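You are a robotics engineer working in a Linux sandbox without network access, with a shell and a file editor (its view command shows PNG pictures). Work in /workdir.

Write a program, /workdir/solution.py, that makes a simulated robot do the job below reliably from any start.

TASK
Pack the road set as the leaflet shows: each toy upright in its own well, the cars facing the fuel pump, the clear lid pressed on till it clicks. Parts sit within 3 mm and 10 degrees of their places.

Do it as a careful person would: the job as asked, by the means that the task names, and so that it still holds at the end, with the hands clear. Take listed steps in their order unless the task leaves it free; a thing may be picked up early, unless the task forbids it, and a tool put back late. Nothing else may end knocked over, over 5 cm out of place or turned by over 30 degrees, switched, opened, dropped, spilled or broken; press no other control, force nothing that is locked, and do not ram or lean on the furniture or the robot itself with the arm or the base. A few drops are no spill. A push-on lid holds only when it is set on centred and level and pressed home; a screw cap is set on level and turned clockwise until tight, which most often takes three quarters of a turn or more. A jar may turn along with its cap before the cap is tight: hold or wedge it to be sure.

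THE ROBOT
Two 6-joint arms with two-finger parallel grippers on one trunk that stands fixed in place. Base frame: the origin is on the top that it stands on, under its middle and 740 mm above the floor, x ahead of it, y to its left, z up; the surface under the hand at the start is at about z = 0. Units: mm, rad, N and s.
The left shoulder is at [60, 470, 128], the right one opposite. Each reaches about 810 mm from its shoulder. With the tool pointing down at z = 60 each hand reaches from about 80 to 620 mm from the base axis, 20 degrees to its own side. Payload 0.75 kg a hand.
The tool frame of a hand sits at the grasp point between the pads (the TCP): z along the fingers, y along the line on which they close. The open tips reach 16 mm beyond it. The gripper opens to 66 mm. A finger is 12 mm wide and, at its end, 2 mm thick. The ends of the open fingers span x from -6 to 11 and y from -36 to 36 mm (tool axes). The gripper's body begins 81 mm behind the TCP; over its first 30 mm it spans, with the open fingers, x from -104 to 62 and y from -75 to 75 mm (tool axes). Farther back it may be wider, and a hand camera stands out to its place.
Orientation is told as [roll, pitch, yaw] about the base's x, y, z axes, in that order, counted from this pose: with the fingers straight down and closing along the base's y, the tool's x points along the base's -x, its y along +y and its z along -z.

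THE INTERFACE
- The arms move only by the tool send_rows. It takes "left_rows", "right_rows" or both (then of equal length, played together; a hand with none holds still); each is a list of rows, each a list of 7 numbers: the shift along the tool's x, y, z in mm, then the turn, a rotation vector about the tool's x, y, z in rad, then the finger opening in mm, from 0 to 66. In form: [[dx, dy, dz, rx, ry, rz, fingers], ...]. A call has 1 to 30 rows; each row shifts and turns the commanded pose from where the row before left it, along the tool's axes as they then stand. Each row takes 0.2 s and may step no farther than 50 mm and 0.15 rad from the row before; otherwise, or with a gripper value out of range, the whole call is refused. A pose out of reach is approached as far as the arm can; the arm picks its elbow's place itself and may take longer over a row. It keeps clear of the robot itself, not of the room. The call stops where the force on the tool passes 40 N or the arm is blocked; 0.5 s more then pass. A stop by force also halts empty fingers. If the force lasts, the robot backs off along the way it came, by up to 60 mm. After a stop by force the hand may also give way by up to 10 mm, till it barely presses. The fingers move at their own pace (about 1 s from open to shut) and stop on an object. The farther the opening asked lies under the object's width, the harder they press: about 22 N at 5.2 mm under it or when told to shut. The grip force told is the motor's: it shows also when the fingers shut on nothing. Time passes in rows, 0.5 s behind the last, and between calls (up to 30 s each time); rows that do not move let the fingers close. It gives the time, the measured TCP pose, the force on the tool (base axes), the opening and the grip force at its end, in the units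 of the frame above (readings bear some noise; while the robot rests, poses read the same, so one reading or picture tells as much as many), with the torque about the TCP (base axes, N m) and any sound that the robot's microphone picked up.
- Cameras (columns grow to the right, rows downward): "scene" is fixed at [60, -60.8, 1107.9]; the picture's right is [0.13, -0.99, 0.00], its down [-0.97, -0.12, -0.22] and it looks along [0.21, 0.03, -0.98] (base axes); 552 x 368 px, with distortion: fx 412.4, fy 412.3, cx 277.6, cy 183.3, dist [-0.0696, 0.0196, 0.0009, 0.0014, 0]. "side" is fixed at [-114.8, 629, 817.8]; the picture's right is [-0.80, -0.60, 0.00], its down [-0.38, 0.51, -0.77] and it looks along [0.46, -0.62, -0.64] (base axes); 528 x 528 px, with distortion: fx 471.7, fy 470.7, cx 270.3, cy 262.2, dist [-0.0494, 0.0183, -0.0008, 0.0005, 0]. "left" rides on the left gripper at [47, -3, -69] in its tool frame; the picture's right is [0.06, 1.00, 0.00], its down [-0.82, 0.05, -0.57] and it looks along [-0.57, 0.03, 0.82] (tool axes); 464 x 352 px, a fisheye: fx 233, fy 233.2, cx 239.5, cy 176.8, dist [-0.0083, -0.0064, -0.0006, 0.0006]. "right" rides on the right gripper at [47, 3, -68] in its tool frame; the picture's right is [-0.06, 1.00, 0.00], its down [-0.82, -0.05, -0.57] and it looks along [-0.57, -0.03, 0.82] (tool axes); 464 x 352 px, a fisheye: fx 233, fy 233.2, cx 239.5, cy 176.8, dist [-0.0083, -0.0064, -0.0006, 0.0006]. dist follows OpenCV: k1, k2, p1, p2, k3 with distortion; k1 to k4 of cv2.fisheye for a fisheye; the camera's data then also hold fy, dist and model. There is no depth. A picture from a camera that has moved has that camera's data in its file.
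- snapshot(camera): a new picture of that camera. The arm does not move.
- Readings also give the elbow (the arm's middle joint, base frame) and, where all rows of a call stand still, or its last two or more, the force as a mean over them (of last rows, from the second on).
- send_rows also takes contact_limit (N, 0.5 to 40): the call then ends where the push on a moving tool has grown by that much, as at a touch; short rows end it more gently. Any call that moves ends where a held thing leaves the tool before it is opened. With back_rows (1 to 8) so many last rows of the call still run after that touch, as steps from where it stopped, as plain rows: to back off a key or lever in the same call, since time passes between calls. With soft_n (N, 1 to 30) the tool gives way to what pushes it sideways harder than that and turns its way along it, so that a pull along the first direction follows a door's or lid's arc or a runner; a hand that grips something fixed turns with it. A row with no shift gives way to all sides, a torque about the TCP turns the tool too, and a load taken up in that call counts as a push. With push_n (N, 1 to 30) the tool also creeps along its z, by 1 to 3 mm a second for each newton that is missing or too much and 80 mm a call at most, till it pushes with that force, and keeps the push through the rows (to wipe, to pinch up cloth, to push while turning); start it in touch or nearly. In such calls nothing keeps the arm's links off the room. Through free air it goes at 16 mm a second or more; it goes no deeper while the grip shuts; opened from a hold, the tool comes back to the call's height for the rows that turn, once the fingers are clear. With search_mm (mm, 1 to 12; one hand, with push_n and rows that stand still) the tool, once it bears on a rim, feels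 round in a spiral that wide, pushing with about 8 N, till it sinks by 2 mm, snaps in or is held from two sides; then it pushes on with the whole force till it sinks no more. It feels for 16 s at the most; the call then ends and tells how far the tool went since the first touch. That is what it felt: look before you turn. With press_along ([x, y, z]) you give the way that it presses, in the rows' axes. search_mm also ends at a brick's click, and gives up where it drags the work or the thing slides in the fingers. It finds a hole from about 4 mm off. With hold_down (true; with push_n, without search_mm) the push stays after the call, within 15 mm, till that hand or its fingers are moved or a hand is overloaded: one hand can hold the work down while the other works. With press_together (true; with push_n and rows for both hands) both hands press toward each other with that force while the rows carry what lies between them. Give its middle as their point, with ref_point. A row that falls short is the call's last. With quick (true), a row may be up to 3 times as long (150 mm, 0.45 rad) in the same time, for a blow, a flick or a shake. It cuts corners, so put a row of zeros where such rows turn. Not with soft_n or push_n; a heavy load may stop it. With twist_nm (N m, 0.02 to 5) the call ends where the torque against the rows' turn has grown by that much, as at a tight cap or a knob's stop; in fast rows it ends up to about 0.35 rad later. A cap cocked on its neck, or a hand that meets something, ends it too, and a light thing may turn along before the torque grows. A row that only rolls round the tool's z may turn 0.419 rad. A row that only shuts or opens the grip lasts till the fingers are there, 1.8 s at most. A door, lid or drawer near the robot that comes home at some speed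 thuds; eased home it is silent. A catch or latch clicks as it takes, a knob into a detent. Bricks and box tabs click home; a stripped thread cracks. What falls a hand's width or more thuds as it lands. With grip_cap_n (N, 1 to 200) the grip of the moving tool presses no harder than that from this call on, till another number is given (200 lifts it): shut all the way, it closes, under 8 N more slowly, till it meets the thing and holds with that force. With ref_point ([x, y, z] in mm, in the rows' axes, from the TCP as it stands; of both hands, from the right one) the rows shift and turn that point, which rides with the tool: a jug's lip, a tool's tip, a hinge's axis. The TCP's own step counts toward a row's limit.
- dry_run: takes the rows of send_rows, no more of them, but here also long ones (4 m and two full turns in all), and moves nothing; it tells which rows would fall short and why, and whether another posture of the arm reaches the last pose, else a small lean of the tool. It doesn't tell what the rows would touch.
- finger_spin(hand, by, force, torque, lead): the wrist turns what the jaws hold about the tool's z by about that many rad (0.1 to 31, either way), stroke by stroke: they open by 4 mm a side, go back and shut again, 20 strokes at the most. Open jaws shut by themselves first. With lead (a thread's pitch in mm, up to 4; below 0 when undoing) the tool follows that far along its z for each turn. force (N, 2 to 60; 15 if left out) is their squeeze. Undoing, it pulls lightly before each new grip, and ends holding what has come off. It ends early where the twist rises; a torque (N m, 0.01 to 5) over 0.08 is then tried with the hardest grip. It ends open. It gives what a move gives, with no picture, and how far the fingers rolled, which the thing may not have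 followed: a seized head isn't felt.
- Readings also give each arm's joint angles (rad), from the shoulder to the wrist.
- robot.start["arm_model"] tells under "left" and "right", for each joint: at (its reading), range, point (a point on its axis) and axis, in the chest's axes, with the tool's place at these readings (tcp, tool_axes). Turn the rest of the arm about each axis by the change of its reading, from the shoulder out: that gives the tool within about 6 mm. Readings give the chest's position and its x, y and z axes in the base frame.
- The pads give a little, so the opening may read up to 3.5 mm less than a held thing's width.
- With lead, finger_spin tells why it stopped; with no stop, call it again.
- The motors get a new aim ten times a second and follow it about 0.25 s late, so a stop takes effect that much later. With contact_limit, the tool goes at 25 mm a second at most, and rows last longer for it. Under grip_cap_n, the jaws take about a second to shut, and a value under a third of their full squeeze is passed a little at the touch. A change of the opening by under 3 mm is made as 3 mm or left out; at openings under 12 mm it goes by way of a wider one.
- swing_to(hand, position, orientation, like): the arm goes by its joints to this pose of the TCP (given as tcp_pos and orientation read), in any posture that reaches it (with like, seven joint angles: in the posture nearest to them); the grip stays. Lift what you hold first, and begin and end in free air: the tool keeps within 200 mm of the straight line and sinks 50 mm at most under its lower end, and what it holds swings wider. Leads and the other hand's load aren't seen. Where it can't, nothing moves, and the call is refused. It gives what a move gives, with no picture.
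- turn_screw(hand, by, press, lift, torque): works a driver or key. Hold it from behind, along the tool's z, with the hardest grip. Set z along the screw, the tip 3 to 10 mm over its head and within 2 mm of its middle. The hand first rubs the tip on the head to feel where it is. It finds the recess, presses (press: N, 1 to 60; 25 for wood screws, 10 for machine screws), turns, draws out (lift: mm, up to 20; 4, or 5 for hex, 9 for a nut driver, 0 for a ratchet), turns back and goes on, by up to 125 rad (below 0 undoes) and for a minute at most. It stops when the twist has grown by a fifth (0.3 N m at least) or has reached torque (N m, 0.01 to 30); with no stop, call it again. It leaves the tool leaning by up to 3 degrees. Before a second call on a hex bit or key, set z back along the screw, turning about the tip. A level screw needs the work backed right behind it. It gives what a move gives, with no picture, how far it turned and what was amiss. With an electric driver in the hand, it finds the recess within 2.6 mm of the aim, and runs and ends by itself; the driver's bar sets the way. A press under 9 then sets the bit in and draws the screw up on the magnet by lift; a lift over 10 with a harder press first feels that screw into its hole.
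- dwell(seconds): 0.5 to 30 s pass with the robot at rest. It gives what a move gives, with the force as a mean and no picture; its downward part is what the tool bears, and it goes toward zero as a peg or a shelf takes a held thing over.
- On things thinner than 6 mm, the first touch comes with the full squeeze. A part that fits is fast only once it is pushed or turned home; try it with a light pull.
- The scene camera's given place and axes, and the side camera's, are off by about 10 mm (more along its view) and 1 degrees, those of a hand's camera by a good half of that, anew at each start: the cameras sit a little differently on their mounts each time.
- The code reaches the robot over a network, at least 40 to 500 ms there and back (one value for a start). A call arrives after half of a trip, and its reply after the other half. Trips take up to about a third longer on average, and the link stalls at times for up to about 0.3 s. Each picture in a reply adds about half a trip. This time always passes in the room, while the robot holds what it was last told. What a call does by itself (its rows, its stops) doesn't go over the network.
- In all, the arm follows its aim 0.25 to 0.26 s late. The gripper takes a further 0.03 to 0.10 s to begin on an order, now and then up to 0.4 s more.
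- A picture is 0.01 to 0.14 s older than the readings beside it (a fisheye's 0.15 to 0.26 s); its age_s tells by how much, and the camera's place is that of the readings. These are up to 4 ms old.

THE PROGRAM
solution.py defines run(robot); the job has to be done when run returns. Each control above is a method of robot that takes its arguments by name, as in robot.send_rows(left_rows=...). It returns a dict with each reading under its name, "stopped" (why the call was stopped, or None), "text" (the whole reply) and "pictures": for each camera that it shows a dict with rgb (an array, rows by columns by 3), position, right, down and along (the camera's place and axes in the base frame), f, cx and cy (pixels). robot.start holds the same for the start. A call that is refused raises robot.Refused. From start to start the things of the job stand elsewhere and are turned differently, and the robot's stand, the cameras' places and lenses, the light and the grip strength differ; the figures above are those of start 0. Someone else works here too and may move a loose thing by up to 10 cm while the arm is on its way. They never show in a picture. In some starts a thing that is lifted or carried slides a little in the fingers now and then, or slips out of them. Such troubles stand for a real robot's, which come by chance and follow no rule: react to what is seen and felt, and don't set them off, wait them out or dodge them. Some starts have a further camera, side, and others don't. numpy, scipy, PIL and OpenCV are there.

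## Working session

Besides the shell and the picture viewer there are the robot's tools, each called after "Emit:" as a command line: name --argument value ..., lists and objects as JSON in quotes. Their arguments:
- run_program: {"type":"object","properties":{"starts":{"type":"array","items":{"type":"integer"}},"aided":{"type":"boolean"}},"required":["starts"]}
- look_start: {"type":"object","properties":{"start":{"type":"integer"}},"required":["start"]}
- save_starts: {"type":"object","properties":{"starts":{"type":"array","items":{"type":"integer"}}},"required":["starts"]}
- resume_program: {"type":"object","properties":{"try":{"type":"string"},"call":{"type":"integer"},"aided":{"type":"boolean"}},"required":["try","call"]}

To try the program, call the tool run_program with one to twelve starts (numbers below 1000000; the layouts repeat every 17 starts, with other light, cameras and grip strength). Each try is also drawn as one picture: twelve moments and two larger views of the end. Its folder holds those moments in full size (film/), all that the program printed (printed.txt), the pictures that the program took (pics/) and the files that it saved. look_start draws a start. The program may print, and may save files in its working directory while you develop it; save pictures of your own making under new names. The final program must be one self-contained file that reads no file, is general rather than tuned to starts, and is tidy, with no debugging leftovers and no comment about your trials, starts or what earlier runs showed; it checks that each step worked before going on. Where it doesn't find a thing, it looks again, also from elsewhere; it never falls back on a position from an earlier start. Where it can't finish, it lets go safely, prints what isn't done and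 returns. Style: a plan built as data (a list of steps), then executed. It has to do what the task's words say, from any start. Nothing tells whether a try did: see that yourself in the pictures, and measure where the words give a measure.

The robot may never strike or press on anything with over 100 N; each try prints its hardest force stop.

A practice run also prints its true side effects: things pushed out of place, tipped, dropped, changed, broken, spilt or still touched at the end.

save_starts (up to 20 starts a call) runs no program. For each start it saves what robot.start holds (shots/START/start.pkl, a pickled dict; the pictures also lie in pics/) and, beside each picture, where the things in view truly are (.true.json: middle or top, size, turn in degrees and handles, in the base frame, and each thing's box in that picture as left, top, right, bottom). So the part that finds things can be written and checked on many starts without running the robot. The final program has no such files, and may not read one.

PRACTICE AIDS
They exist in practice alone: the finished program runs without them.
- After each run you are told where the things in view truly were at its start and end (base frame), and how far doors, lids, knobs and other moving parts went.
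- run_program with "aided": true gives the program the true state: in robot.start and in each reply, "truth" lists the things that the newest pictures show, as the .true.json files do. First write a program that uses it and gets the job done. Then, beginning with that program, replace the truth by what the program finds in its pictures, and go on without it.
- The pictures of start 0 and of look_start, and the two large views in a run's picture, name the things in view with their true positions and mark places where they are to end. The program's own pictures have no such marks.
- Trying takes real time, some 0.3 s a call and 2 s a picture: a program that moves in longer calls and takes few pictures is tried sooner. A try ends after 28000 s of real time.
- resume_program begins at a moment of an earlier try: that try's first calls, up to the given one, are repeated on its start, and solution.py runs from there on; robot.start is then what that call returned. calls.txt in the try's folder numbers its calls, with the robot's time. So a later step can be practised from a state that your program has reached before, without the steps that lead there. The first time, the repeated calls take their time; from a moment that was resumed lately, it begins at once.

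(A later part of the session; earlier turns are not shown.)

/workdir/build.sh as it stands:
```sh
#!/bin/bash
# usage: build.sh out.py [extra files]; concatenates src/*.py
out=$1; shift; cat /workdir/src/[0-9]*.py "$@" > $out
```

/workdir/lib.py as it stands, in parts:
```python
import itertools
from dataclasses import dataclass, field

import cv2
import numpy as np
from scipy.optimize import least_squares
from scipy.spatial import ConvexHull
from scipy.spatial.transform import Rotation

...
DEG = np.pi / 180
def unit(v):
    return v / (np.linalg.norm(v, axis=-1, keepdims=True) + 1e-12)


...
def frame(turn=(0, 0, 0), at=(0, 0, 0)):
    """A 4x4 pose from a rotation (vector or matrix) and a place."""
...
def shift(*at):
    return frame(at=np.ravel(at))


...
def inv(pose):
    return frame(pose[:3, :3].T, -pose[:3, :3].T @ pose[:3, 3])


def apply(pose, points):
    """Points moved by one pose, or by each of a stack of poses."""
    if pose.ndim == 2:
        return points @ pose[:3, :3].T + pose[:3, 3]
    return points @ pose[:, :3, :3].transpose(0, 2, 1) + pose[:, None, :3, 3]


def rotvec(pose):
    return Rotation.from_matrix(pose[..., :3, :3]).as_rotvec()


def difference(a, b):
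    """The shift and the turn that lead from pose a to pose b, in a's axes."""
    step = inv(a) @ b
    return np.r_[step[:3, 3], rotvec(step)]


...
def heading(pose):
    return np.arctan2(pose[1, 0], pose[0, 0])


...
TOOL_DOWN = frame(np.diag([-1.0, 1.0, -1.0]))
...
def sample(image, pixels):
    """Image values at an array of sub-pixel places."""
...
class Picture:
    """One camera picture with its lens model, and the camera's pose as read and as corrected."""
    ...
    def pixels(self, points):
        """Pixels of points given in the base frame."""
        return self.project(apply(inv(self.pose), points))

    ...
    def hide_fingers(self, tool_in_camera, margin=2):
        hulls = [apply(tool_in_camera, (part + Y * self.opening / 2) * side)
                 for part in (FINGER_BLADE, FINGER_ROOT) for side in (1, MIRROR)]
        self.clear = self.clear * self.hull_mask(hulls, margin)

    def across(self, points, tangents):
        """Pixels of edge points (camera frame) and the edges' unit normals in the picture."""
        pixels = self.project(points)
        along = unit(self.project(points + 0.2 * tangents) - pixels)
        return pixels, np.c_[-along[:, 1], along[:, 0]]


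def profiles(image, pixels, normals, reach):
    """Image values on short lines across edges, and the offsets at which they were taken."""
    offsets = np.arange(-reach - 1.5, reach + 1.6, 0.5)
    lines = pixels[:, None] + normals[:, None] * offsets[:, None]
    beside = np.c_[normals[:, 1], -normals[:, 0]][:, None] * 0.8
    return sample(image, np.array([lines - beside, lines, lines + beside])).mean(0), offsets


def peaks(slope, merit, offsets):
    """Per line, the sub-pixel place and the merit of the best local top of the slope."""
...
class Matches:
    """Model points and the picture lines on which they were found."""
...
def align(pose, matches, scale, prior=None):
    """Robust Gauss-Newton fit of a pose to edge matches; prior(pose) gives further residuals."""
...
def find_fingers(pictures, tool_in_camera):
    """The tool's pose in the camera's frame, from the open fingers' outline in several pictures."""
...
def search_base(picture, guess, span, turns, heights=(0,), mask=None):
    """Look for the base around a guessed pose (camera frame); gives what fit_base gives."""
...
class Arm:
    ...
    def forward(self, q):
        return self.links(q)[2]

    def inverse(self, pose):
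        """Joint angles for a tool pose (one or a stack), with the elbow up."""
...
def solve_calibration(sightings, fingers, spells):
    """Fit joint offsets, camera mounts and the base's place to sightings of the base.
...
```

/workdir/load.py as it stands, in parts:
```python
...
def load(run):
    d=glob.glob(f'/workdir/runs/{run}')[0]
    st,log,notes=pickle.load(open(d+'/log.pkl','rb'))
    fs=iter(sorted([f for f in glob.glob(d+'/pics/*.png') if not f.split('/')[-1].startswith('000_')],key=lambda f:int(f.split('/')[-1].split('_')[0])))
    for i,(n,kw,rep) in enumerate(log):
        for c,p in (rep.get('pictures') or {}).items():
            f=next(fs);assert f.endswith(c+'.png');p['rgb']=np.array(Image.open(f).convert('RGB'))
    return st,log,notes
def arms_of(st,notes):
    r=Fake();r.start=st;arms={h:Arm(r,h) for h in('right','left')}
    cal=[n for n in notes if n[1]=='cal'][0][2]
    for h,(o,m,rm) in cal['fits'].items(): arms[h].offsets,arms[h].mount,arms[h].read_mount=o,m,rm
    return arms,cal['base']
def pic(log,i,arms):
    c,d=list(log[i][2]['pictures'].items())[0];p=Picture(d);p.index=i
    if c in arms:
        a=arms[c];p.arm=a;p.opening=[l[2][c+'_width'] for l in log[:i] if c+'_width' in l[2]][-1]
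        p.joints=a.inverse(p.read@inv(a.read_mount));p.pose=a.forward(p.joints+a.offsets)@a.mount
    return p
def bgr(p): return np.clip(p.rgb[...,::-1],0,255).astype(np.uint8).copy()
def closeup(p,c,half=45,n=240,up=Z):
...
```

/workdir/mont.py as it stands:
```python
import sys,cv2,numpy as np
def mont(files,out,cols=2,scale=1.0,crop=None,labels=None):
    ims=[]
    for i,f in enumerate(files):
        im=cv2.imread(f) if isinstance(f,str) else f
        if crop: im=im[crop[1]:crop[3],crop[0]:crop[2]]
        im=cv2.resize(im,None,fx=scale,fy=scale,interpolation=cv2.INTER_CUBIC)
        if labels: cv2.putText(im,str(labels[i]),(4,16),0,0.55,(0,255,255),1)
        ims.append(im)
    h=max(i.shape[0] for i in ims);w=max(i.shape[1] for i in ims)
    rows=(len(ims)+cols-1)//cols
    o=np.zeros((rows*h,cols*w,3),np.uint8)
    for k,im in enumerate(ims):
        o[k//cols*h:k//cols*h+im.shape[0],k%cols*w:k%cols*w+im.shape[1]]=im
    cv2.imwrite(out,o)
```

View /workdir/v/a.png

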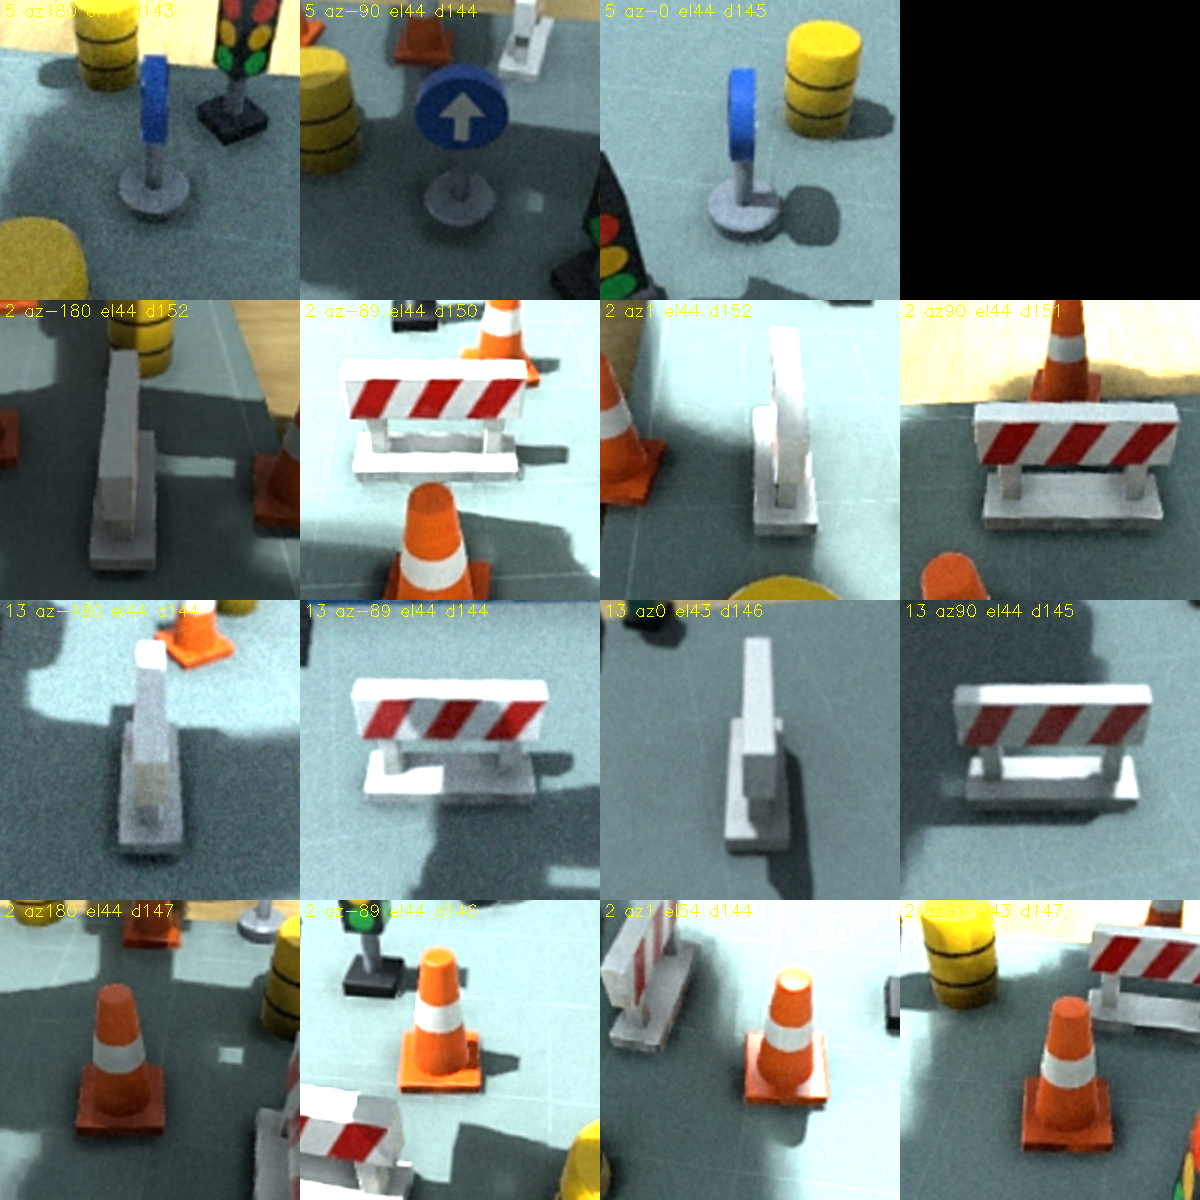

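View /workdir/v/b.png

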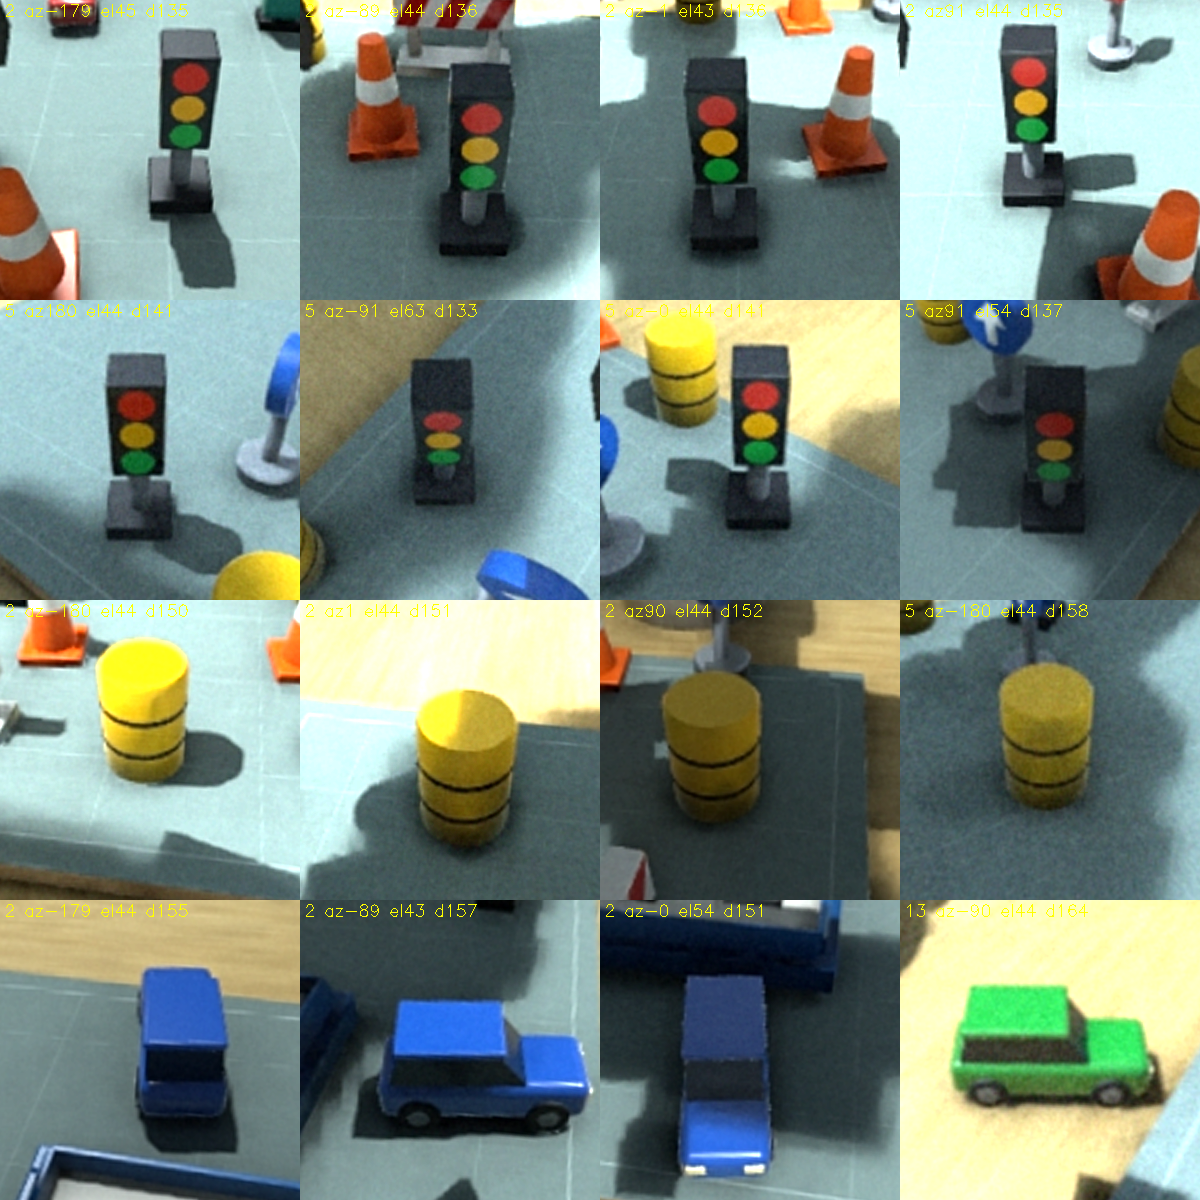

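```bash
cd /workdir; cat > b2.py <<'E'
from load import *
from mont import mont
st,log,notes=load(f'006_start2');arms,B=arms_of(st,notes)
P=[pic(log,i-1,arms) for i,tag,_ in notes if tag=='lid']
mont([bgr(p) for p in P[:9]],'v/a.png',3,labels=range(11))
E
python b2.py
```

```text
(no output)
```

View /workdir/v/a.png

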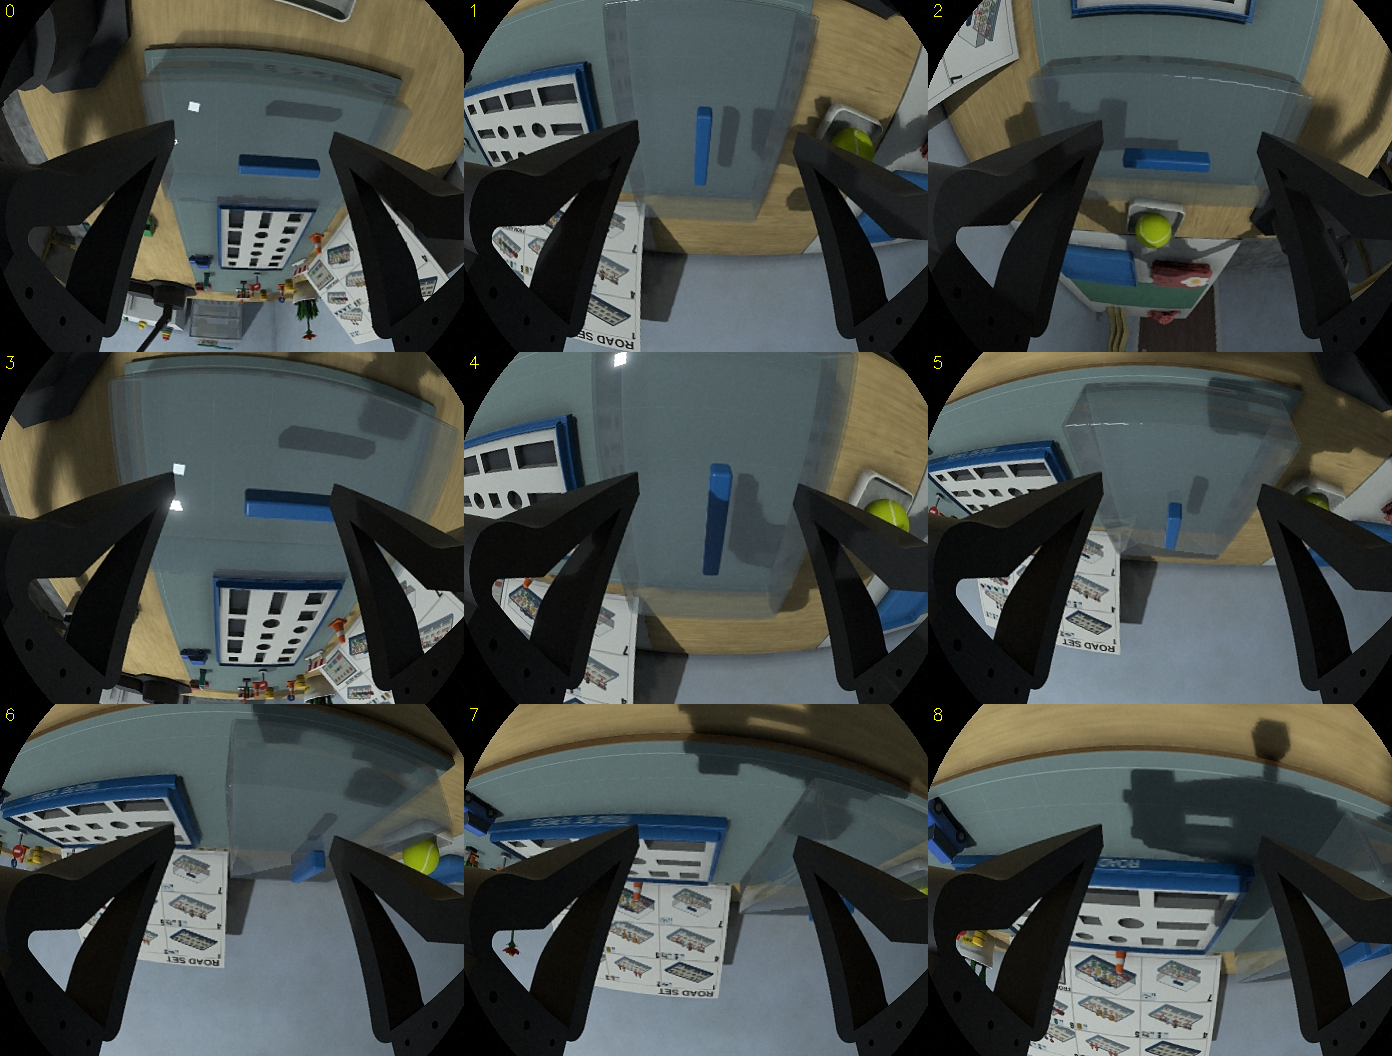

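```bash
cd /workdir
cat > src/25_shapes.py <<'E'
# ---------------------------------------------------------------- shapes made of convex parts

def box(length, width, low, high, x=0.0, y=0.0, bevel=0.0):
    corners = np.array(list(itertools.product((-1, 1), repeat=3)))
    half = np.array([length, width, high - low]) / 2
    return np.vstack([corners * (half - bevel * (1 - axis)) for axis in np.eye(3)]) + [x, y, (low + high) / 2]


def lathe(*rings, sides=24):
    """A round part about z from (radius, height) pairs."""
    angles = np.arange(sides) * 2 * np.pi / sides
    return np.vstack([np.c_[r * np.cos(angles), r * np.sin(angles), np.full(sides, z)] for r, z in rings])


def prism(outline, width, y=0.0):
    """An (x, z) outline drawn out along y."""
    return np.array([[x, y + side * width / 2, z] for x, z in outline for side in (-1, 1)])


def disc(radius, width, z, x=0.0, sides=24):
    return prism(lathe((radius, 0), sides=sides)[:, :2] + [x, z], width)


def sphere_points(count):
    z = 1 - (2 * np.arange(count) + 1) / count
    angles = np.arange(count) * np.pi * (3 - 5 ** 0.5)
    return np.c_[np.sqrt(1 - z * z) * np.cos(angles), np.sqrt(1 - z * z) * np.sin(angles), z]


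VIEW_DIRECTIONS = sphere_points(150)


class Shape:
    """Coloured convex parts, with sample points on their edges and on their outer surface."""

    def __init__(self, parts, spacing=1.5):
        self.parts = [points for _, points in parts]
        self.colours = np.array([COLOUR_NAMES.index(colour) for colour, _ in parts])
        self.hulls = [ConvexHull(points) for points in self.parts]
        planes = [np.unique(hull.equations.round(5), axis=0) for hull in self.hulls]
        self.planes = np.vstack(planes)
        self.firsts = np.cumsum([0] + [len(p) for p in planes[:-1]])
        corners = np.vstack(self.parts)
        self.corners = corners[ConvexHull(corners).vertices]
        self.centre = (corners.min(0) + corners.max(0)) / 2
        self.spacing = spacing

    def distances(self, points):
        """How far points lie outside each part, at least (negative inside)."""
        return np.maximum.reduceat(points @ self.planes[:, :3].T + self.planes[:, 3], self.firsts, axis=-1)

    def cast(self, origins, rays):
        """Distance along each ray to the first part it meets (inf for none), and that part's colour (-1)."""
        normals = self.planes[:, :3].T
        closing = rays @ normals + 1e-12
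        travel = -(origins @ normals + self.planes[:, 3]) / closing
        enter = np.maximum.reduceat(np.where(closing < 0, travel, -np.inf), self.firsts, axis=1)
        leave = np.minimum.reduceat(np.where(closing > 0, travel, np.inf), self.firsts, axis=1)
        enter[(enter > leave) | (leave < 0)] = np.inf
        depth = enter.min(1)
        return depth, np.where(np.isinf(depth), -1, self.colours[enter.argmin(1)])

    @cached_property
    def edges(self):
        """Points on the parts' edges, and the edges' directions."""
        points, tangents = [], []
        for hull in self.hulls:
            for face, others in enumerate(hull.neighbors):
                for corner, other in enumerate(others):
                    if other > face and abs(hull.equations[face] - hull.equations[other]).max() > 1e-4:
                        a, b = hull.points[np.delete(hull.simplices[face], corner)]
                        count = int(round(np.linalg.norm(b - a) / self.spacing))
                        points += [a + (b - a) * (i + 0.5) / count for i in range(count)]
                        tangents += [unit(b - a)] * count
        points = np.array(points)
        outside = self.distances(points).min(1) > -0.02
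        return points[outside], np.array(tangents)[outside]

    @cached_property
    def surface(self):
        """Evenly spread points, their colours, and the area each shows toward each view direction."""
        triangles = np.vstack([hull.points[hull.simplices] for hull in self.hulls])
        normals = np.vstack([hull.equations[:, :3] for hull in self.hulls])
        colours = np.repeat(self.colours, [len(hull.simplices) for hull in self.hulls])
        areas = np.linalg.norm(np.cross(triangles[:, 1] - triangles[:, 0], triangles[:, 2] - triangles[:, 0]), axis=1) / 2
        random = np.random.default_rng(0)
        chosen = random.choice(len(areas), 8000, p=areas / areas.sum())
        points = np.einsum("nk,nkj->nj", random.dirichlet(np.ones(3), len(chosen)), triangles[chosen])
        outside = self.distances(points + 0.03 * normals[chosen]).min(1) > 0
        points, chosen = points[outside], chosen[outside]
        apart = np.c_[points, 2 * normals[chosen], 3 * np.eye(len(COLOUR_NAMES))[colours[chosen]]]
        centres, cluster = kmeans2(apart, apart[:240], minit="matrix", iter=6)
        kept = np.argmin(cdist(centres, apart), axis=1)
        share = np.bincount(cluster, minlength=len(kept)) * areas.sum() / 8000
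        points, normals = points[kept], normals[chosen[kept]]
        shown = [np.isinf(self.cast(points + 0.05 * normals, np.tile(way, (len(kept), 1)))[0]) for way in VIEW_DIRECTIONS]
        return points, normals * share[:, None], colours[chosen[kept]], np.array(shown)

    def outline(self, eye):
        """The edge points at which the colour changes as seen from the eye (the shape's frame).

        Gives the points, their tangents, and the colours on their two sides (-1 is the background)."""
        points, tangents = self.edges
        rays = points - eye
        aside = 0.01 * unit(np.cross(rays, tangents))
        (near, before), (far, after) = self.cast(eye, rays - aside), self.cast(eye, rays + aside)
        active = (before != after) & (abs(np.minimum(near, far) - 1) < 0.01)
        return points[active], tangents[active], before[active], after[active]


E
python - <<'E'
s=open('/workdir/src/10_geometry.py').read()
s=s.replace("from dataclasses import dataclass, field\n","from dataclasses import dataclass, field\nfrom functools import cached_property\n")
s=s.replace("from scipy.optimize","from scipy.cluster.vq import kmeans2\nfrom scipy.optimize").replace("from scipy.spatial.transform","from scipy.spatial.distance import cdist\nfrom scipy.spatial.transform")
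open('/workdir/src/10_geometry.py','w').write(s)
E
./build.sh lib.py
cat > pm.py <<'E'
# parametric models for dimension fitting
import lib
from load import *
lib.COLOUR_NAMES=["red","orange","yellow","green","teal","blue","white","grey","black","mat","wood"]
def cone(w=26,f=4,r0=10.5,r1=4.7,a=19,b=28,h=44):
    r=lambda z:(r0+(r1-r0)*(z-f)/(h-f),z)
    return [("orange",box(w,w,0,f)),("orange",lathe(r(f),r(a))),("white",lathe(r(a),r(b))),("orange",lathe(r(b),r(h)))]
def drum(r=12.8,a=11.5,b=25.5,t=1.5,h=38):
    return [("yellow",lathe((r,0),(r,h)))]+[("black",lathe((r+.2,z-t/2),(r+.2,z+t/2))) for z in(a,b)]
def sign(c,rf,f,rp,r,t,z): return [("grey",lathe((rf,0),(rf,f))),("grey",lathe((rp,f),(rp,z-r+1),sides=12)),(c,disc(r,t,z))]
def stop(rf=11.4,f=4,rp=3,r=12.5,t=7,z=42.5,bl=16,bh=5): return sign("red",rf,f,rp,r,t,z)+[("white",box(bl,t+.2,z-bh/2,z+bh/2))]
def arrow(rf=11.4,f=4,rp=3,r=12.5,t=7,z=42.5,a=4,lo=-8,m=1,b=6,hi=9): return sign("blue",rf,f,rp,r,t,z)+[("white",box(a,t+.2,z+lo,z+m)),("white",prism([(-b,z+m),(b,z+m),(0,z+hi)],t+.2))]
def barrier(l=52,w=18,f=5,px=18,pw=6,pl=6,L=52,t=8,lo=22,h=38,s0=-21.5,sw=8,sl=5,sp=16):
    P=[("white",box(l,w,0,f)),("white",box(L,t,lo,h))]+[("white",box(pl,pw,f,lo,x)) for x in(-px,px)]
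    for i in range(3):
        x=s0+i*sp;q=prism([(x,lo+.3),(x+sw,lo+.3),(x+sw+sl,h-.3),(x+sl,h-.3)],.4,-t/2+.1);P+=[("red",q),("red",q*[-1,-1,1])]
    return P
def light(w=21,f=6,rp=3,s=15,lo=25,h=59,r=4.5,z0=31.5,dz=10.5):
    P=[("black",box(w,w,0,f)),("grey",lathe((rp,f),(rp,lo),sides=12)),("black",box(s,s,lo,h))]
    for i,c in enumerate(("green","yellow","red")):
        d=disc(r,s+.2,z0+i*dz,sides=12);P+=[(c,d),(c,d[:,[1,0,2]])]
    return P
def pump(l=24,w=18,f=5,L=20,W=14,h=45,g=5,g0=3,top=55,pw=14,p0=29,p1=40,dw=10,d0=32.5,d1=36.5,sw=18,s0=17,s1=21):
    return [("black",box(l,w,0,f)),("teal",box(L,W,f-1,h,bevel=1)),("white",lathe((g0,h),(g,(h+top)/2),(g0,top),sides=12)),("white",box(pw,W+.2,p0,p1)),("black",box(dw,W+.4,d0,d1)),("white",box(sw,W+.2,s0,s1))]
def car(c="red",l=58,w=24,b0=3.5,b1=16.5,cw=21,r0=-27,r1=-24,f0=12,f1=4,c1=27,h=29,rw=21.5,wx=18,wr=5.5,ww=26,hub=2.7,bv=1.2):
    P=[(c,box(l,w,b0,b1,bevel=bv)),("black",prism([(r0,b1),(f0,b1),(f1,c1),(r1,c1)],cw)),(c,box(f1-r1+.6,rw,c1,h,(f1+r1)/2))]
    for x in(-wx,wx): P+=[("black",disc(wr,ww,wr,x,16)),("grey",disc(hub,ww+.2,wr,x,8))]
    return P
M={'traffic cone':cone,'toy drum':drum,'stop sign':stop,'arrow sign':arrow,'road barrier':barrier,'traffic light':light,'fuel pump':pump,'little red car':car,'little blue car':lambda **k:car('blue',**k),'little green car':lambda **k:car('green',**k)}
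def pics():
    out={}
    for k,v in pickle.load(open('close.pkl','rb')).items():
        out[k]=[]
        for s,d,t in v:
            p=Picture.__new__(Picture);p.__dict__=d;out[k].append((s,p,t))
    return out
def match(sh,p,T,reach):
    C=inv(p.pose);pts,tan,a,b=sh.outline((inv(T)@p.pose)[:3,3]);px,n=p.across(apply(C@T,pts),tan@(C@T)[:3,:3].T)
    v,off=profiles(p.rgb,px,n,reach);sl=np.linalg.norm(v[:,3:]-v[:,:-3],axis=2);o,st=peaks(sl,sl/(1+((off[:-3]+.75)/reach)**2),off)
    return Matches(p,C,pts,px+n*o[:,None],n,np.clip((st-6)/20,0,1))
def coarse(sh,p,T):
    C=inv(p.pose);pts,tan,a,b=sh.outline((inv(T)@p.pose)[:3,3]);px,n=p.across(apply(C@T,pts),tan@(C@T)[:3,:3].T)
    g=np.arange(-8,8.1,.7);d=np.array([[x,y,0] for x in g for y in g]);P=p.pixels(apply(T,pts)+d[:,None]);im=cv2.GaussianBlur(p.rgb,(0,0),.8)
    s=np.sqrt(np.linalg.norm(sample(im,P+1.2*n)-sample(im,P-1.2*n),axis=-1)).mean(1);return shift(d[s.argmax()])@T
def draw(sh,p,T,half=36,n=300):
    im,pr=closeup(p,apply(T,sh.centre),half,n);im=np.clip(im*(100/np.median(p.grey)),0,255).astype(np.uint8)
    for x in pr(apply(T,sh.outline((inv(T)@p.pose)[:3,3])[0])): cv2.circle(im,tuple(np.round(x*8).astype(int)),7,(255,0,255),-1,cv2.LINE_AA,3)
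    return im
E
cat > b3.py <<'E'
from pm import *
from mont import mont
V=pics();ims=[];out={}
for k,v in V.items():
    sh=Shape(M[k]());out[k]=[]
    for j,(s,p,t) in enumerate(v):
        T0=frame(Z*t['yaw']*DEG,t['centre'][:2]+[t['foot_top_z'][0]]);T=coarse(sh,p,T0)
        for r in(3,2,2): T=align(T,[match(sh,p,T,r)],.6,lambda X:difference(T0,X)*[0,0,1,100,100,20])
        out[k].append(T)
        if j<2 and 'blue' not in k and 'green' not in k: ims.append(draw(sh,p,T))
    print(k,len(sh.planes),len(sh.edges[0]),[ (s,*np.round(T[:2,3]-t['centre'][:2],1).tolist()) for (s,p,t),T in zip(v,out[k])])
pickle.dump(out,open('poses0.pkl','wb'));mont(ims,'v/a.png',4)
E
python b3.py
```

```text
traffic cone 84 964 [(2, -0.9, 9.2), (2, -4.2, 6.1), (2, -3.0, 6.9), (2, -6.4, 4.4), (13, 0.8, 7.5), (13, -6.3, -0.1), (13, 7.3, 5.4), (13, -5.0, -1.3)]
stop sign 72 657 [(2, -2.3, 6.1), (2, -7.0, 8.0), (2, -8.3, 6.9), (2, -4.6, 9.1), (5, 5.1, 1.3), (5, -0.1, -2.9), (5, 1.5, -4.6)]
road barrier 60 748 [(2, -0.8, 7.6), (2, -5.7, 7.9), (2, -8.5, 3.5), (2, -5.7, 6.2), (13, 0.7, -0.5), (13, 0.3, 3.0), (13, -6.1, 3.5), (13, -0.6, 0.7)]
toy drum 78 888 [(2, -3.0, 7.4), (2, -5.7, 5.9), (2, -1.9, 9.7), (5, -0.7, -3.5), (5, -0.2, -3.5), (5, -0.9, -3.2), (5, -0.5, -3.9), (13, -4.2, 3.0), (13, -0.4, -2.3), (13, 1.3, 1.1), (13, 1.5, 4.5)]
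traffic light 110 768 [(2, 2.5, 8.3), (2, -7.7, 6.7), (2, -4.5, 8.2), (2, -6.0, 10.1), (5, -1.9, -3.1), (5, -1.9, -3.7), (5, -0.6, -3.8), (5, -1.0, -2.3)]
little red car 94 1116 [(2, -7.0, 7.4), (2, -6.8, 3.7), (13, 1.3, 1.9), (13, -1.8, 1.9), (13, 0.4, -0.8), (13, 2.2, -1.3)]
little blue car 94 1116 [(2, -10.7, 7.9), (2, -9.8, 3.8), (2, -8.0, 5.8), (2, -9.8, 8.4)]
fuel pump 76 776 [(2, -7.4, 7.8), (2, -7.4, 7.9), (2, -8.8, 5.7), (2, -4.0, 4.9), (5, 0.4, -1.7), (5, -0.1, -1.1), (5, -1.3, -1.4), (13, -2.1, 2.4), (13, 2.2, -1.4), (13, 1.5, 1.8)]
arrow sign 77 681 [(5, -0.0, -9.1), (5, 0.7, -3.2), (5, -2.1, 1.6)]
little green car 94 1116 [(13, -1.8, 2.9)]
```

View /workdir/v/a.png

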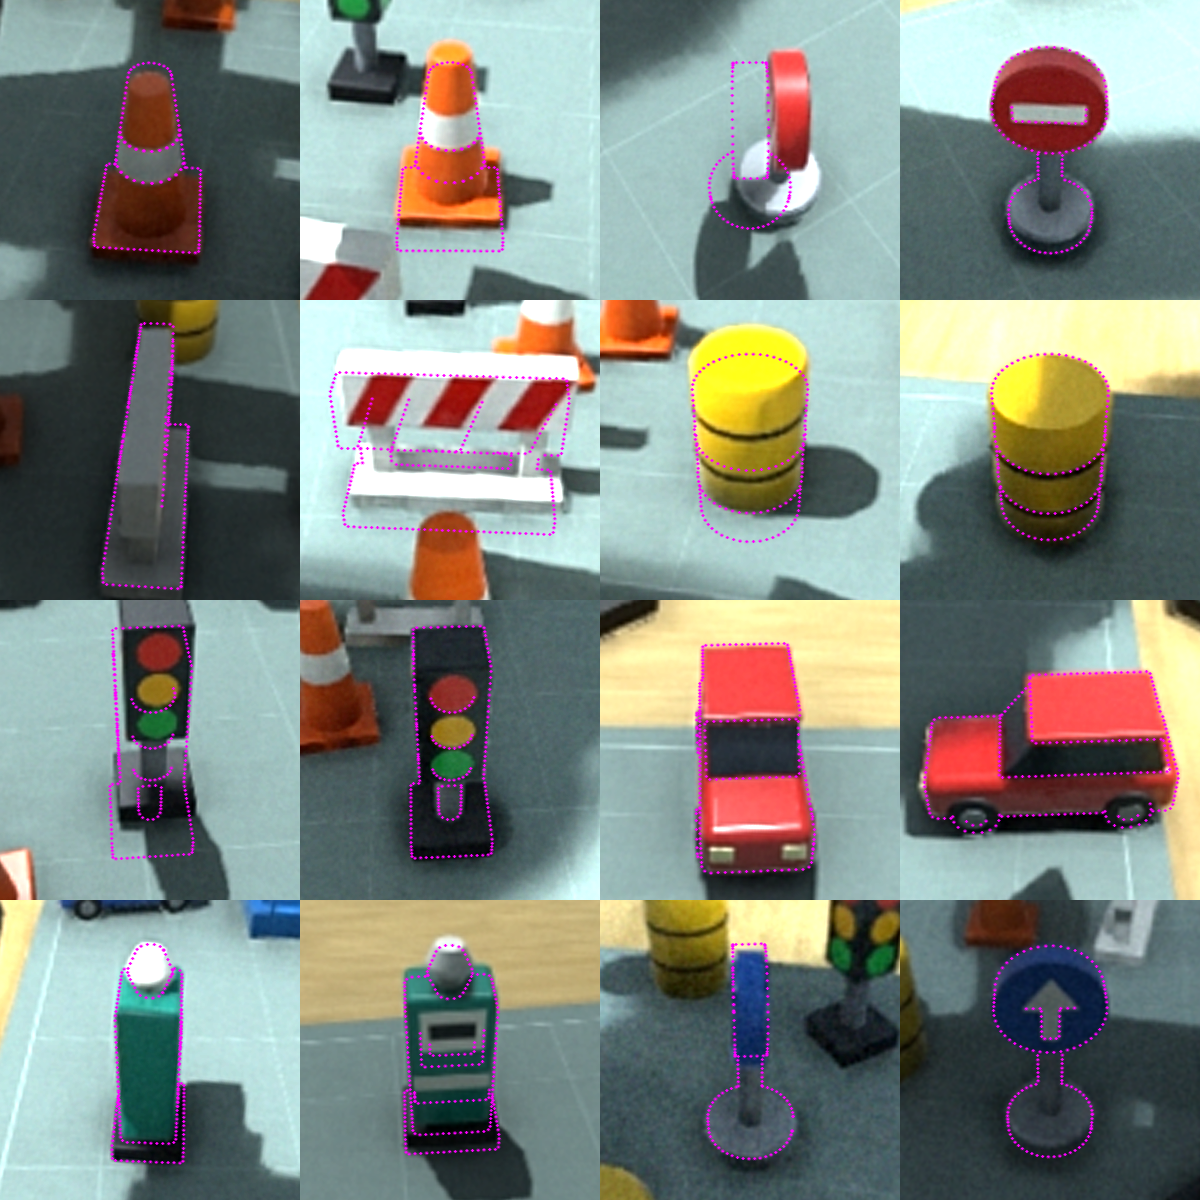

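```bash
cd /workdir; cat > b4.py <<'E'
from load import *
D={}
for s in(2,5,13):
    st,log,notes=load(f'006_start{s}');arms,B=arms_of(st,notes)
    n=[n for n in notes if n[1]=='cal'][0][0];S=[];F={}
    idx=[i for i in range(len(log)) if log[i][0]=='snapshot' and log[i][1]['camera']!='scene']
    for h,a in arms.items():
        P=[pic(log,i,arms) for i in idx if i<n and log[i][1]['camera']==h]
        F[a],q=find_fingers(P,inv(a.read_mount))
        for p in P:
            p.hide_fingers(F[a]);f=search_base(p,inv(p.pose)@B,50,np.arange(-4,5,4)*DEG);S.append((p,f[0]));print(f[1],round(f[2],2),end='; ')
    fits,B,m=solve_calibration(S,F,[0]*12);print('\n',B[:2,3],heading(B)/DEG,m)
    for a,(o,mt) in fits.items(): print(a.name,o*1e3,difference(a.read_mount,mt)*[1,1,1,1e3,1e3,1e3]);a.offsets,a.mount=o,mt
    for p,f in S: print('   ',difference(B@inv(f),p.arm.forward(p.joints+p.arm.offsets)@p.arm.mount)*[1,1,1,1e3,1e3,1e3], (p.joints-p.arm.inverse(frame(Rotation.from_euler('xyz',log[p.index-1][2][p.arm.name+'_orientation']).as_matrix(),log[p.index-1][2][p.arm.name+'_tcp_pos'])@TOOL_DOWN))*1e3)
    D[s]=({a.name:(o,mt,a.read_mount) for a,(o,mt) in fits.items()},B,[(p.arm.name,p.joints,f) for p,f in S],{a.name:f for a,f in F.items()})
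pickle.dump(D,open('cal6.pkl','wb'))
E
python b4.py
```

```text
489 1.0; 612 1.0; 646 0.99; 509 1.0; 606 1.0; 598 0.99; 398 1.0; 497 1.0; 613 0.99; 489 1.0; 488 1.0; 570 0.99; 
 [354.45  20.07] -90.72478460007122 [0.74 0.6  0.57 0.56 0.89 0.68 2.16 0.8  0.7  0.2  0.57 1.02]
right [-26.84  -7.21  -1.72  63.63  26.61 -43.43] [-2.55 -0.43 -7.72 11.75 -0.95  0.16]
left [-11.67  -9.13  11.3   15.71 -25.04  16.11] [-4.19  3.62 -0.61 -9.5  -8.84 -9.77]
    [-0.67 -0.71 -0.1  -2.74  0.47  3.19] [ 0.57 -0.47  0.87  3.55 -3.25  0.54]
    [-0.14  0.55 -0.3   1.15 -2.4  -2.64] [ 0.9   0.52 -2.35 -1.29  3.46 -0.09]
    [ 0.38  0.24 -0.14  0.36 -2.69 -2.6 ] [ 1.92 -0.64 -0.39 -0.96 -6.14  2.28]
    [ 0.22 -0.68  0.55 -0.18  0.5   2.52] [ 2.69  2.24 -2.33 -3.77 -1.94  4.61]
    [-1.66  1.2  -0.05  2.49  0.41  0.02] [ 2.01  3.45 -6.11  1.83 -1.47  1.72]
    [-1.39 -0.37 -0.64 -1.57  0.34 -0.39] [ 1.46  1.9  -3.97  1.15 -1.18  2.04]
    [ 1.37 -2.61 -0.71 -5.42  4.54 -9.42] [ -3.53   2.68  -5.27   1.39   1.72 -10.  ]
    [-0.08  1.5   0.27  4.05  0.07  0.55] [ 1.03  0.07 -0.13  0.51 -0.93  1.81]
    [-0.67 -1.2  -0.16  2.02 -2.38  0.8 ] [  2.91   7.91 -10.18   3.13   5.71  -1.96]
    [-0.09  0.2   0.28  0.91 -0.6  -0.24] [ 3.84  5.68 -8.35  0.43  0.64  5.36]
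    [ 1.06  0.35 -0.23  1.04  0.73  1.73] [ -0.17   9.74 -12.98   1.71   5.19  -1.66]
    [ 0.59 -0.91 -2.16 -1.62  1.1   0.36] [  0.98  11.61 -19.37   2.56   6.65   4.19]
381 1.0; 579 1.0; 650 0.99; 426 0.99; 364 1.0; 512 0.98; 452 1.0; 575 1.0; 544 1.0; 533 1.0; 350 1.0; 612 0.99; 
 [355.71  16.51] -90.51873797964289 [0.49 0.79 0.65 0.61 0.73 0.3  0.6  0.31 0.42 0.71 0.48 0.5 ]
right [ -3.99   2.38  -6.03 -16.44  23.47 -16.23] [-4.35  7.7   2.27 -3.18  0.25 -4.67]
left [ -6.51   2.83  -8.8   -6.97 -28.04 -12.96] [-6.94  7.9   8.14  1.26  7.31  1.13]
    [-0.25 -0.12  0.64  0.54  1.53 -2.1 ] [ 0.83  1.8  -2.57  1.58 -2.26  0.59]
    [-0.15  0.09 -1.21  2.95 -1.07  2.91] [-0.5  -1.47  3.16  0.39 -2.35 -0.17]
    [ 0.64 -1.19 -0.08 -0.17  1.6  -1.66] [-2.92  2.85 -1.21  1.14  0.99 -5.67]
    [ 0.15 -0.94 -0.29 -2.36 -1.38  1.86] [-4.41 -1.84  0.74  0.64  0.02 -6.64]
    [-0.44 -1.27 -0.27  3.27  0.65 -1.43] [-1.61  0.45  0.72 -1.57 -0.88 -3.9 ]
    [-0.38 -0.1   0.06 -0.48 -1.83  0.67] [-1.63  3.   -4.62 -1.94  1.14 -3.1 ]
    [-0.01  0.59  0.52 -3.98 -0.86  0.55] [ 0.19 -3.49  6.1  -2.18 -4.16  2.33]
    [ 0.12 -0.23  0.13  1.05  0.13 -1.53] [-0.29  1.28 -4.84 -0.92  2.38  2.79]
    [ 0.5   0.19 -0.19 -0.86 -2.7   0.24] [-6.28 -2.9   0.59  4.77 -2.47 -8.36]
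    [-1.03  0.82  0.86  0.86  2.26 -0.24] [ -9.46   1.83  -0.82   4.64   3.88 -11.14]
    [ 0.7   0.38 -0.78  1.13 -0.5   0.34] [-5.51 -2.25  1.49 -0.21 -2.18 -4.66]
    [-0.14  0.53  0.81 -1.55  1.68  0.62] [-4.05 -3.84  7.99  1.   -4.16 -4.85]
326 0.99; 495 0.96; 580 0.94; 414 0.96; 376 0.95; 365 0.88; 556 0.99; 374 0.93; 640 0.98; 567 0.98; 492 1.0; 486 0.97; 
 [356.63  89.18] -8.765680024787292 [0.86 0.63 0.28 0.7  0.66 0.73 0.59 0.66 0.3  0.65 0.72 0.4 ]
right [ 10.44  -6.71  -4.47  -6.11  -0.88 -17.48] [  2.14  -2.2    2.09 -16.45   1.98   0.57]
left [-6.53 -7.33  4.05 28.34  4.41 -1.67] [ 9.9  -2.53  4.43  0.61  1.33  4.98]
    [-0.32 -0.53 -0.56 -2.53 -0.21  4.47] [ 1.35  1.58 -2.17 -1.7   1.04  2.48]
    [-0.08 -0.66 -0.72 -0.44 -2.34 -2.39] [-0.23  1.92 -2.02 -0.37  1.51 -0.61]
    [-0.32  0.21 -0.29 -0.98 -1.2   0.23] [-0.66  2.39 -2.36 -0.68  0.08 -0.51]
    [ 0.68 -0.44  0.58  3.56 -0.05  2.25] [-1.5   2.72 -2.86  1.07  0.88 -1.88]
    [-0.8   1.08 -0.3   2.46 -0.49 -0.99] [-0.56  4.68 -5.91  1.84  1.83 -0.06]
    [-0.65 -0.39 -1.04  0.38  2.55 -2.39] [-0.68  4.7  -9.03  0.8   2.34 -3.11]
    [ 1.02 -0.62  0.2  -2.67  0.07 -0.2 ] [-3.56 -3.15  4.08  0.68 -2.13 -3.23]
    [ 1.29 -0.34  0.81  0.31  1.18  0.44] [ 0.26  1.17 -3.18  0.89  2.76  1.49]
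    [ 0.54 -0.02  0.35 -0.66  0.36  0.64] [-4.37  4.69 -7.36  3.68 -2.12 -6.65]
    [-0.39  0.37  1.28  2.24  0.56 -0.95] [-4.42  6.04 -6.67  1.54  1.42 -4.17]
    [ 1.09  1.13 -0.37  0.34  0.9   1.59] [-4.11  2.69 -3.58 -2.76 -3.49 -4.55]
    [ 0.7   0.36 -0.1  -0.61  0.76 -1.3 ] [-3.67  4.69 -6.2  -0.94  1.4  -1.06]
```

```bash
cd /workdir; cat > b5.py <<'E'
from load import *
for s in(2,5):
    st,log,notes=load(f'006_start{s}')
    tool=lambda r,h:frame(Rotation.from_euler('xyz',r[h+'_orientation']).as_matrix(),r[h+'_tcp_pos'])@TOOL_DOWN
    for h in('right','left'):
        idx=[i for i in range(len(log)) if log[i][0]=='snapshot' and log[i][1]['camera']==h]
        Ms=[inv(tool(log[i-1][2],h))@Picture(log[i][2]['pictures'][h]).read for i in idx]
        M0=inv(tool(st,h))@Picture(st['pictures'][h]).read
        v=np.array([np.r_[M[:3,3],rotvec(M@inv(Ms[-1]))*1e3] for M in [M0]+Ms]);print(s,h);print(v[:8]); print('later',v[8:].mean(0),v[8:].std(0), [log[i][2]['pictures'][h]['age_s'] for i in idx[:3]])
print(log[idx[0]][2]['pictures'][h]|{'rgb':0})
E
python b5.py
```

```text
2 right
[[ 47.28   3.55 -68.28  -1.6   -0.31   0.26]
 [ 47.88   3.67 -68.37  -3.65   3.35   2.03]
 [ 47.29   3.42 -68.89   0.26  -0.7    0.74]
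 [ 46.43   3.08 -68.25   4.29  -1.3   -0.05]
 [ 46.57   2.46 -68.42   2.15   1.38   0.54]
 [ 46.26   2.2  -68.1    1.21  -1.03  -1.45]
 [ 47.22   2.53 -68.85   1.84   1.44   1.64]
 [ 47.31   3.46 -68.34   0.87  -0.53   0.22]]
later [ 47.14   2.8  -68.45   1.29   0.4   -0.19] [0.36 0.45 0.3  1.29 1.21 0.64] [0.216, 0.214, 0.214]
2 left
[[ 46.12  -3.77 -68.64  -2.85   0.83   0.52]
 [ 47.57  -4.73 -68.62  -3.24   0.65  -4.81]
 [ 45.69  -3.59 -68.3   -2.75   0.27   1.51]
 [ 46.57  -1.39 -68.17  -0.58   2.91  -0.54]
 [ 47.5   -1.56 -68.39  -3.5    2.61   1.78]
 [ 46.81  -1.57 -68.92  -0.25   2.7   -0.03]
 [ 48.57  -2.33 -68.69  -1.22   2.55   0.49]
 [ 46.04  -1.9  -68.64  -2.54   2.91   0.04]]
later [ 46.35  -3.54 -68.55  -2.11   1.23   0.43] [0.85 0.62 0.45 1.01 0.98 0.48] [0.22, 0.218, 0.208]
5 right
[[ 46.36   2.85 -68.57  -0.21   0.22   1.11]
 [ 47.11   3.65 -68.57  -2.54   2.43   1.5 ]
 [ 46.43   2.59 -68.24  -1.02   0.28   0.25]
 [ 47.4    1.97 -68.19  -0.87   1.15  -0.82]
 [ 47.9    3.09 -68.53  -0.91   1.03  -0.88]
 [ 47.36   2.62 -68.65   0.39   1.13  -0.56]
 [ 47.49   2.93 -68.21  -1.61   1.3    0.33]
 [ 46.39   2.45 -68.05   0.32   0.9   -1.33]]
later [ 47.05   2.8  -68.33  -0.37   0.44   0.31] [0.44 0.38 0.27 1.12 0.82 0.7 ] [0.21, 0.189, 0.202]
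5 left
[[ 48.23  -3.12 -68.81  -0.98  -0.99  -1.32]
 [ 47.87  -2.04 -68.69   0.44   0.77  -0.94]
 [ 47.85  -3.3  -69.58  -0.1   -0.29  -0.54]
 [ 46.37  -4.27 -68.92  -1.94  -0.82  -0.44]
 [ 45.72  -2.98 -69.57  -0.84   1.05  -1.31]
 [ 45.89  -3.37 -67.99  -1.08   0.69  -1.09]
 [ 46.39  -2.37 -69.27  -1.6    1.44  -0.85]
 [ 46.57  -4.07 -68.65  -1.27   0.47  -1.01]]
later [ 47.76  -3.01 -69.21  -0.94  -0.04  -0.62] [0.55 0.79 0.35 0.68 0.52 0.72] [0.229, 0.238, 0.234]
{'position': array([266.7, 138.5, 248. ]), 'right': array([-0.91,  0.4 , -0.15]), 'down': array([0.35, 0.9 , 0.25]), 'along': array([ 0.23,  0.18, -0.96]), 'f': 233.0, 'cx': 239.5, 'cy': 176.8, 'fy': 233.2, 'dist': array([-0.01, -0.01, -0.  ,  0.  ]), 'model': 'fisheye', 'age_s': 0.229, 'rgb': 0}
```

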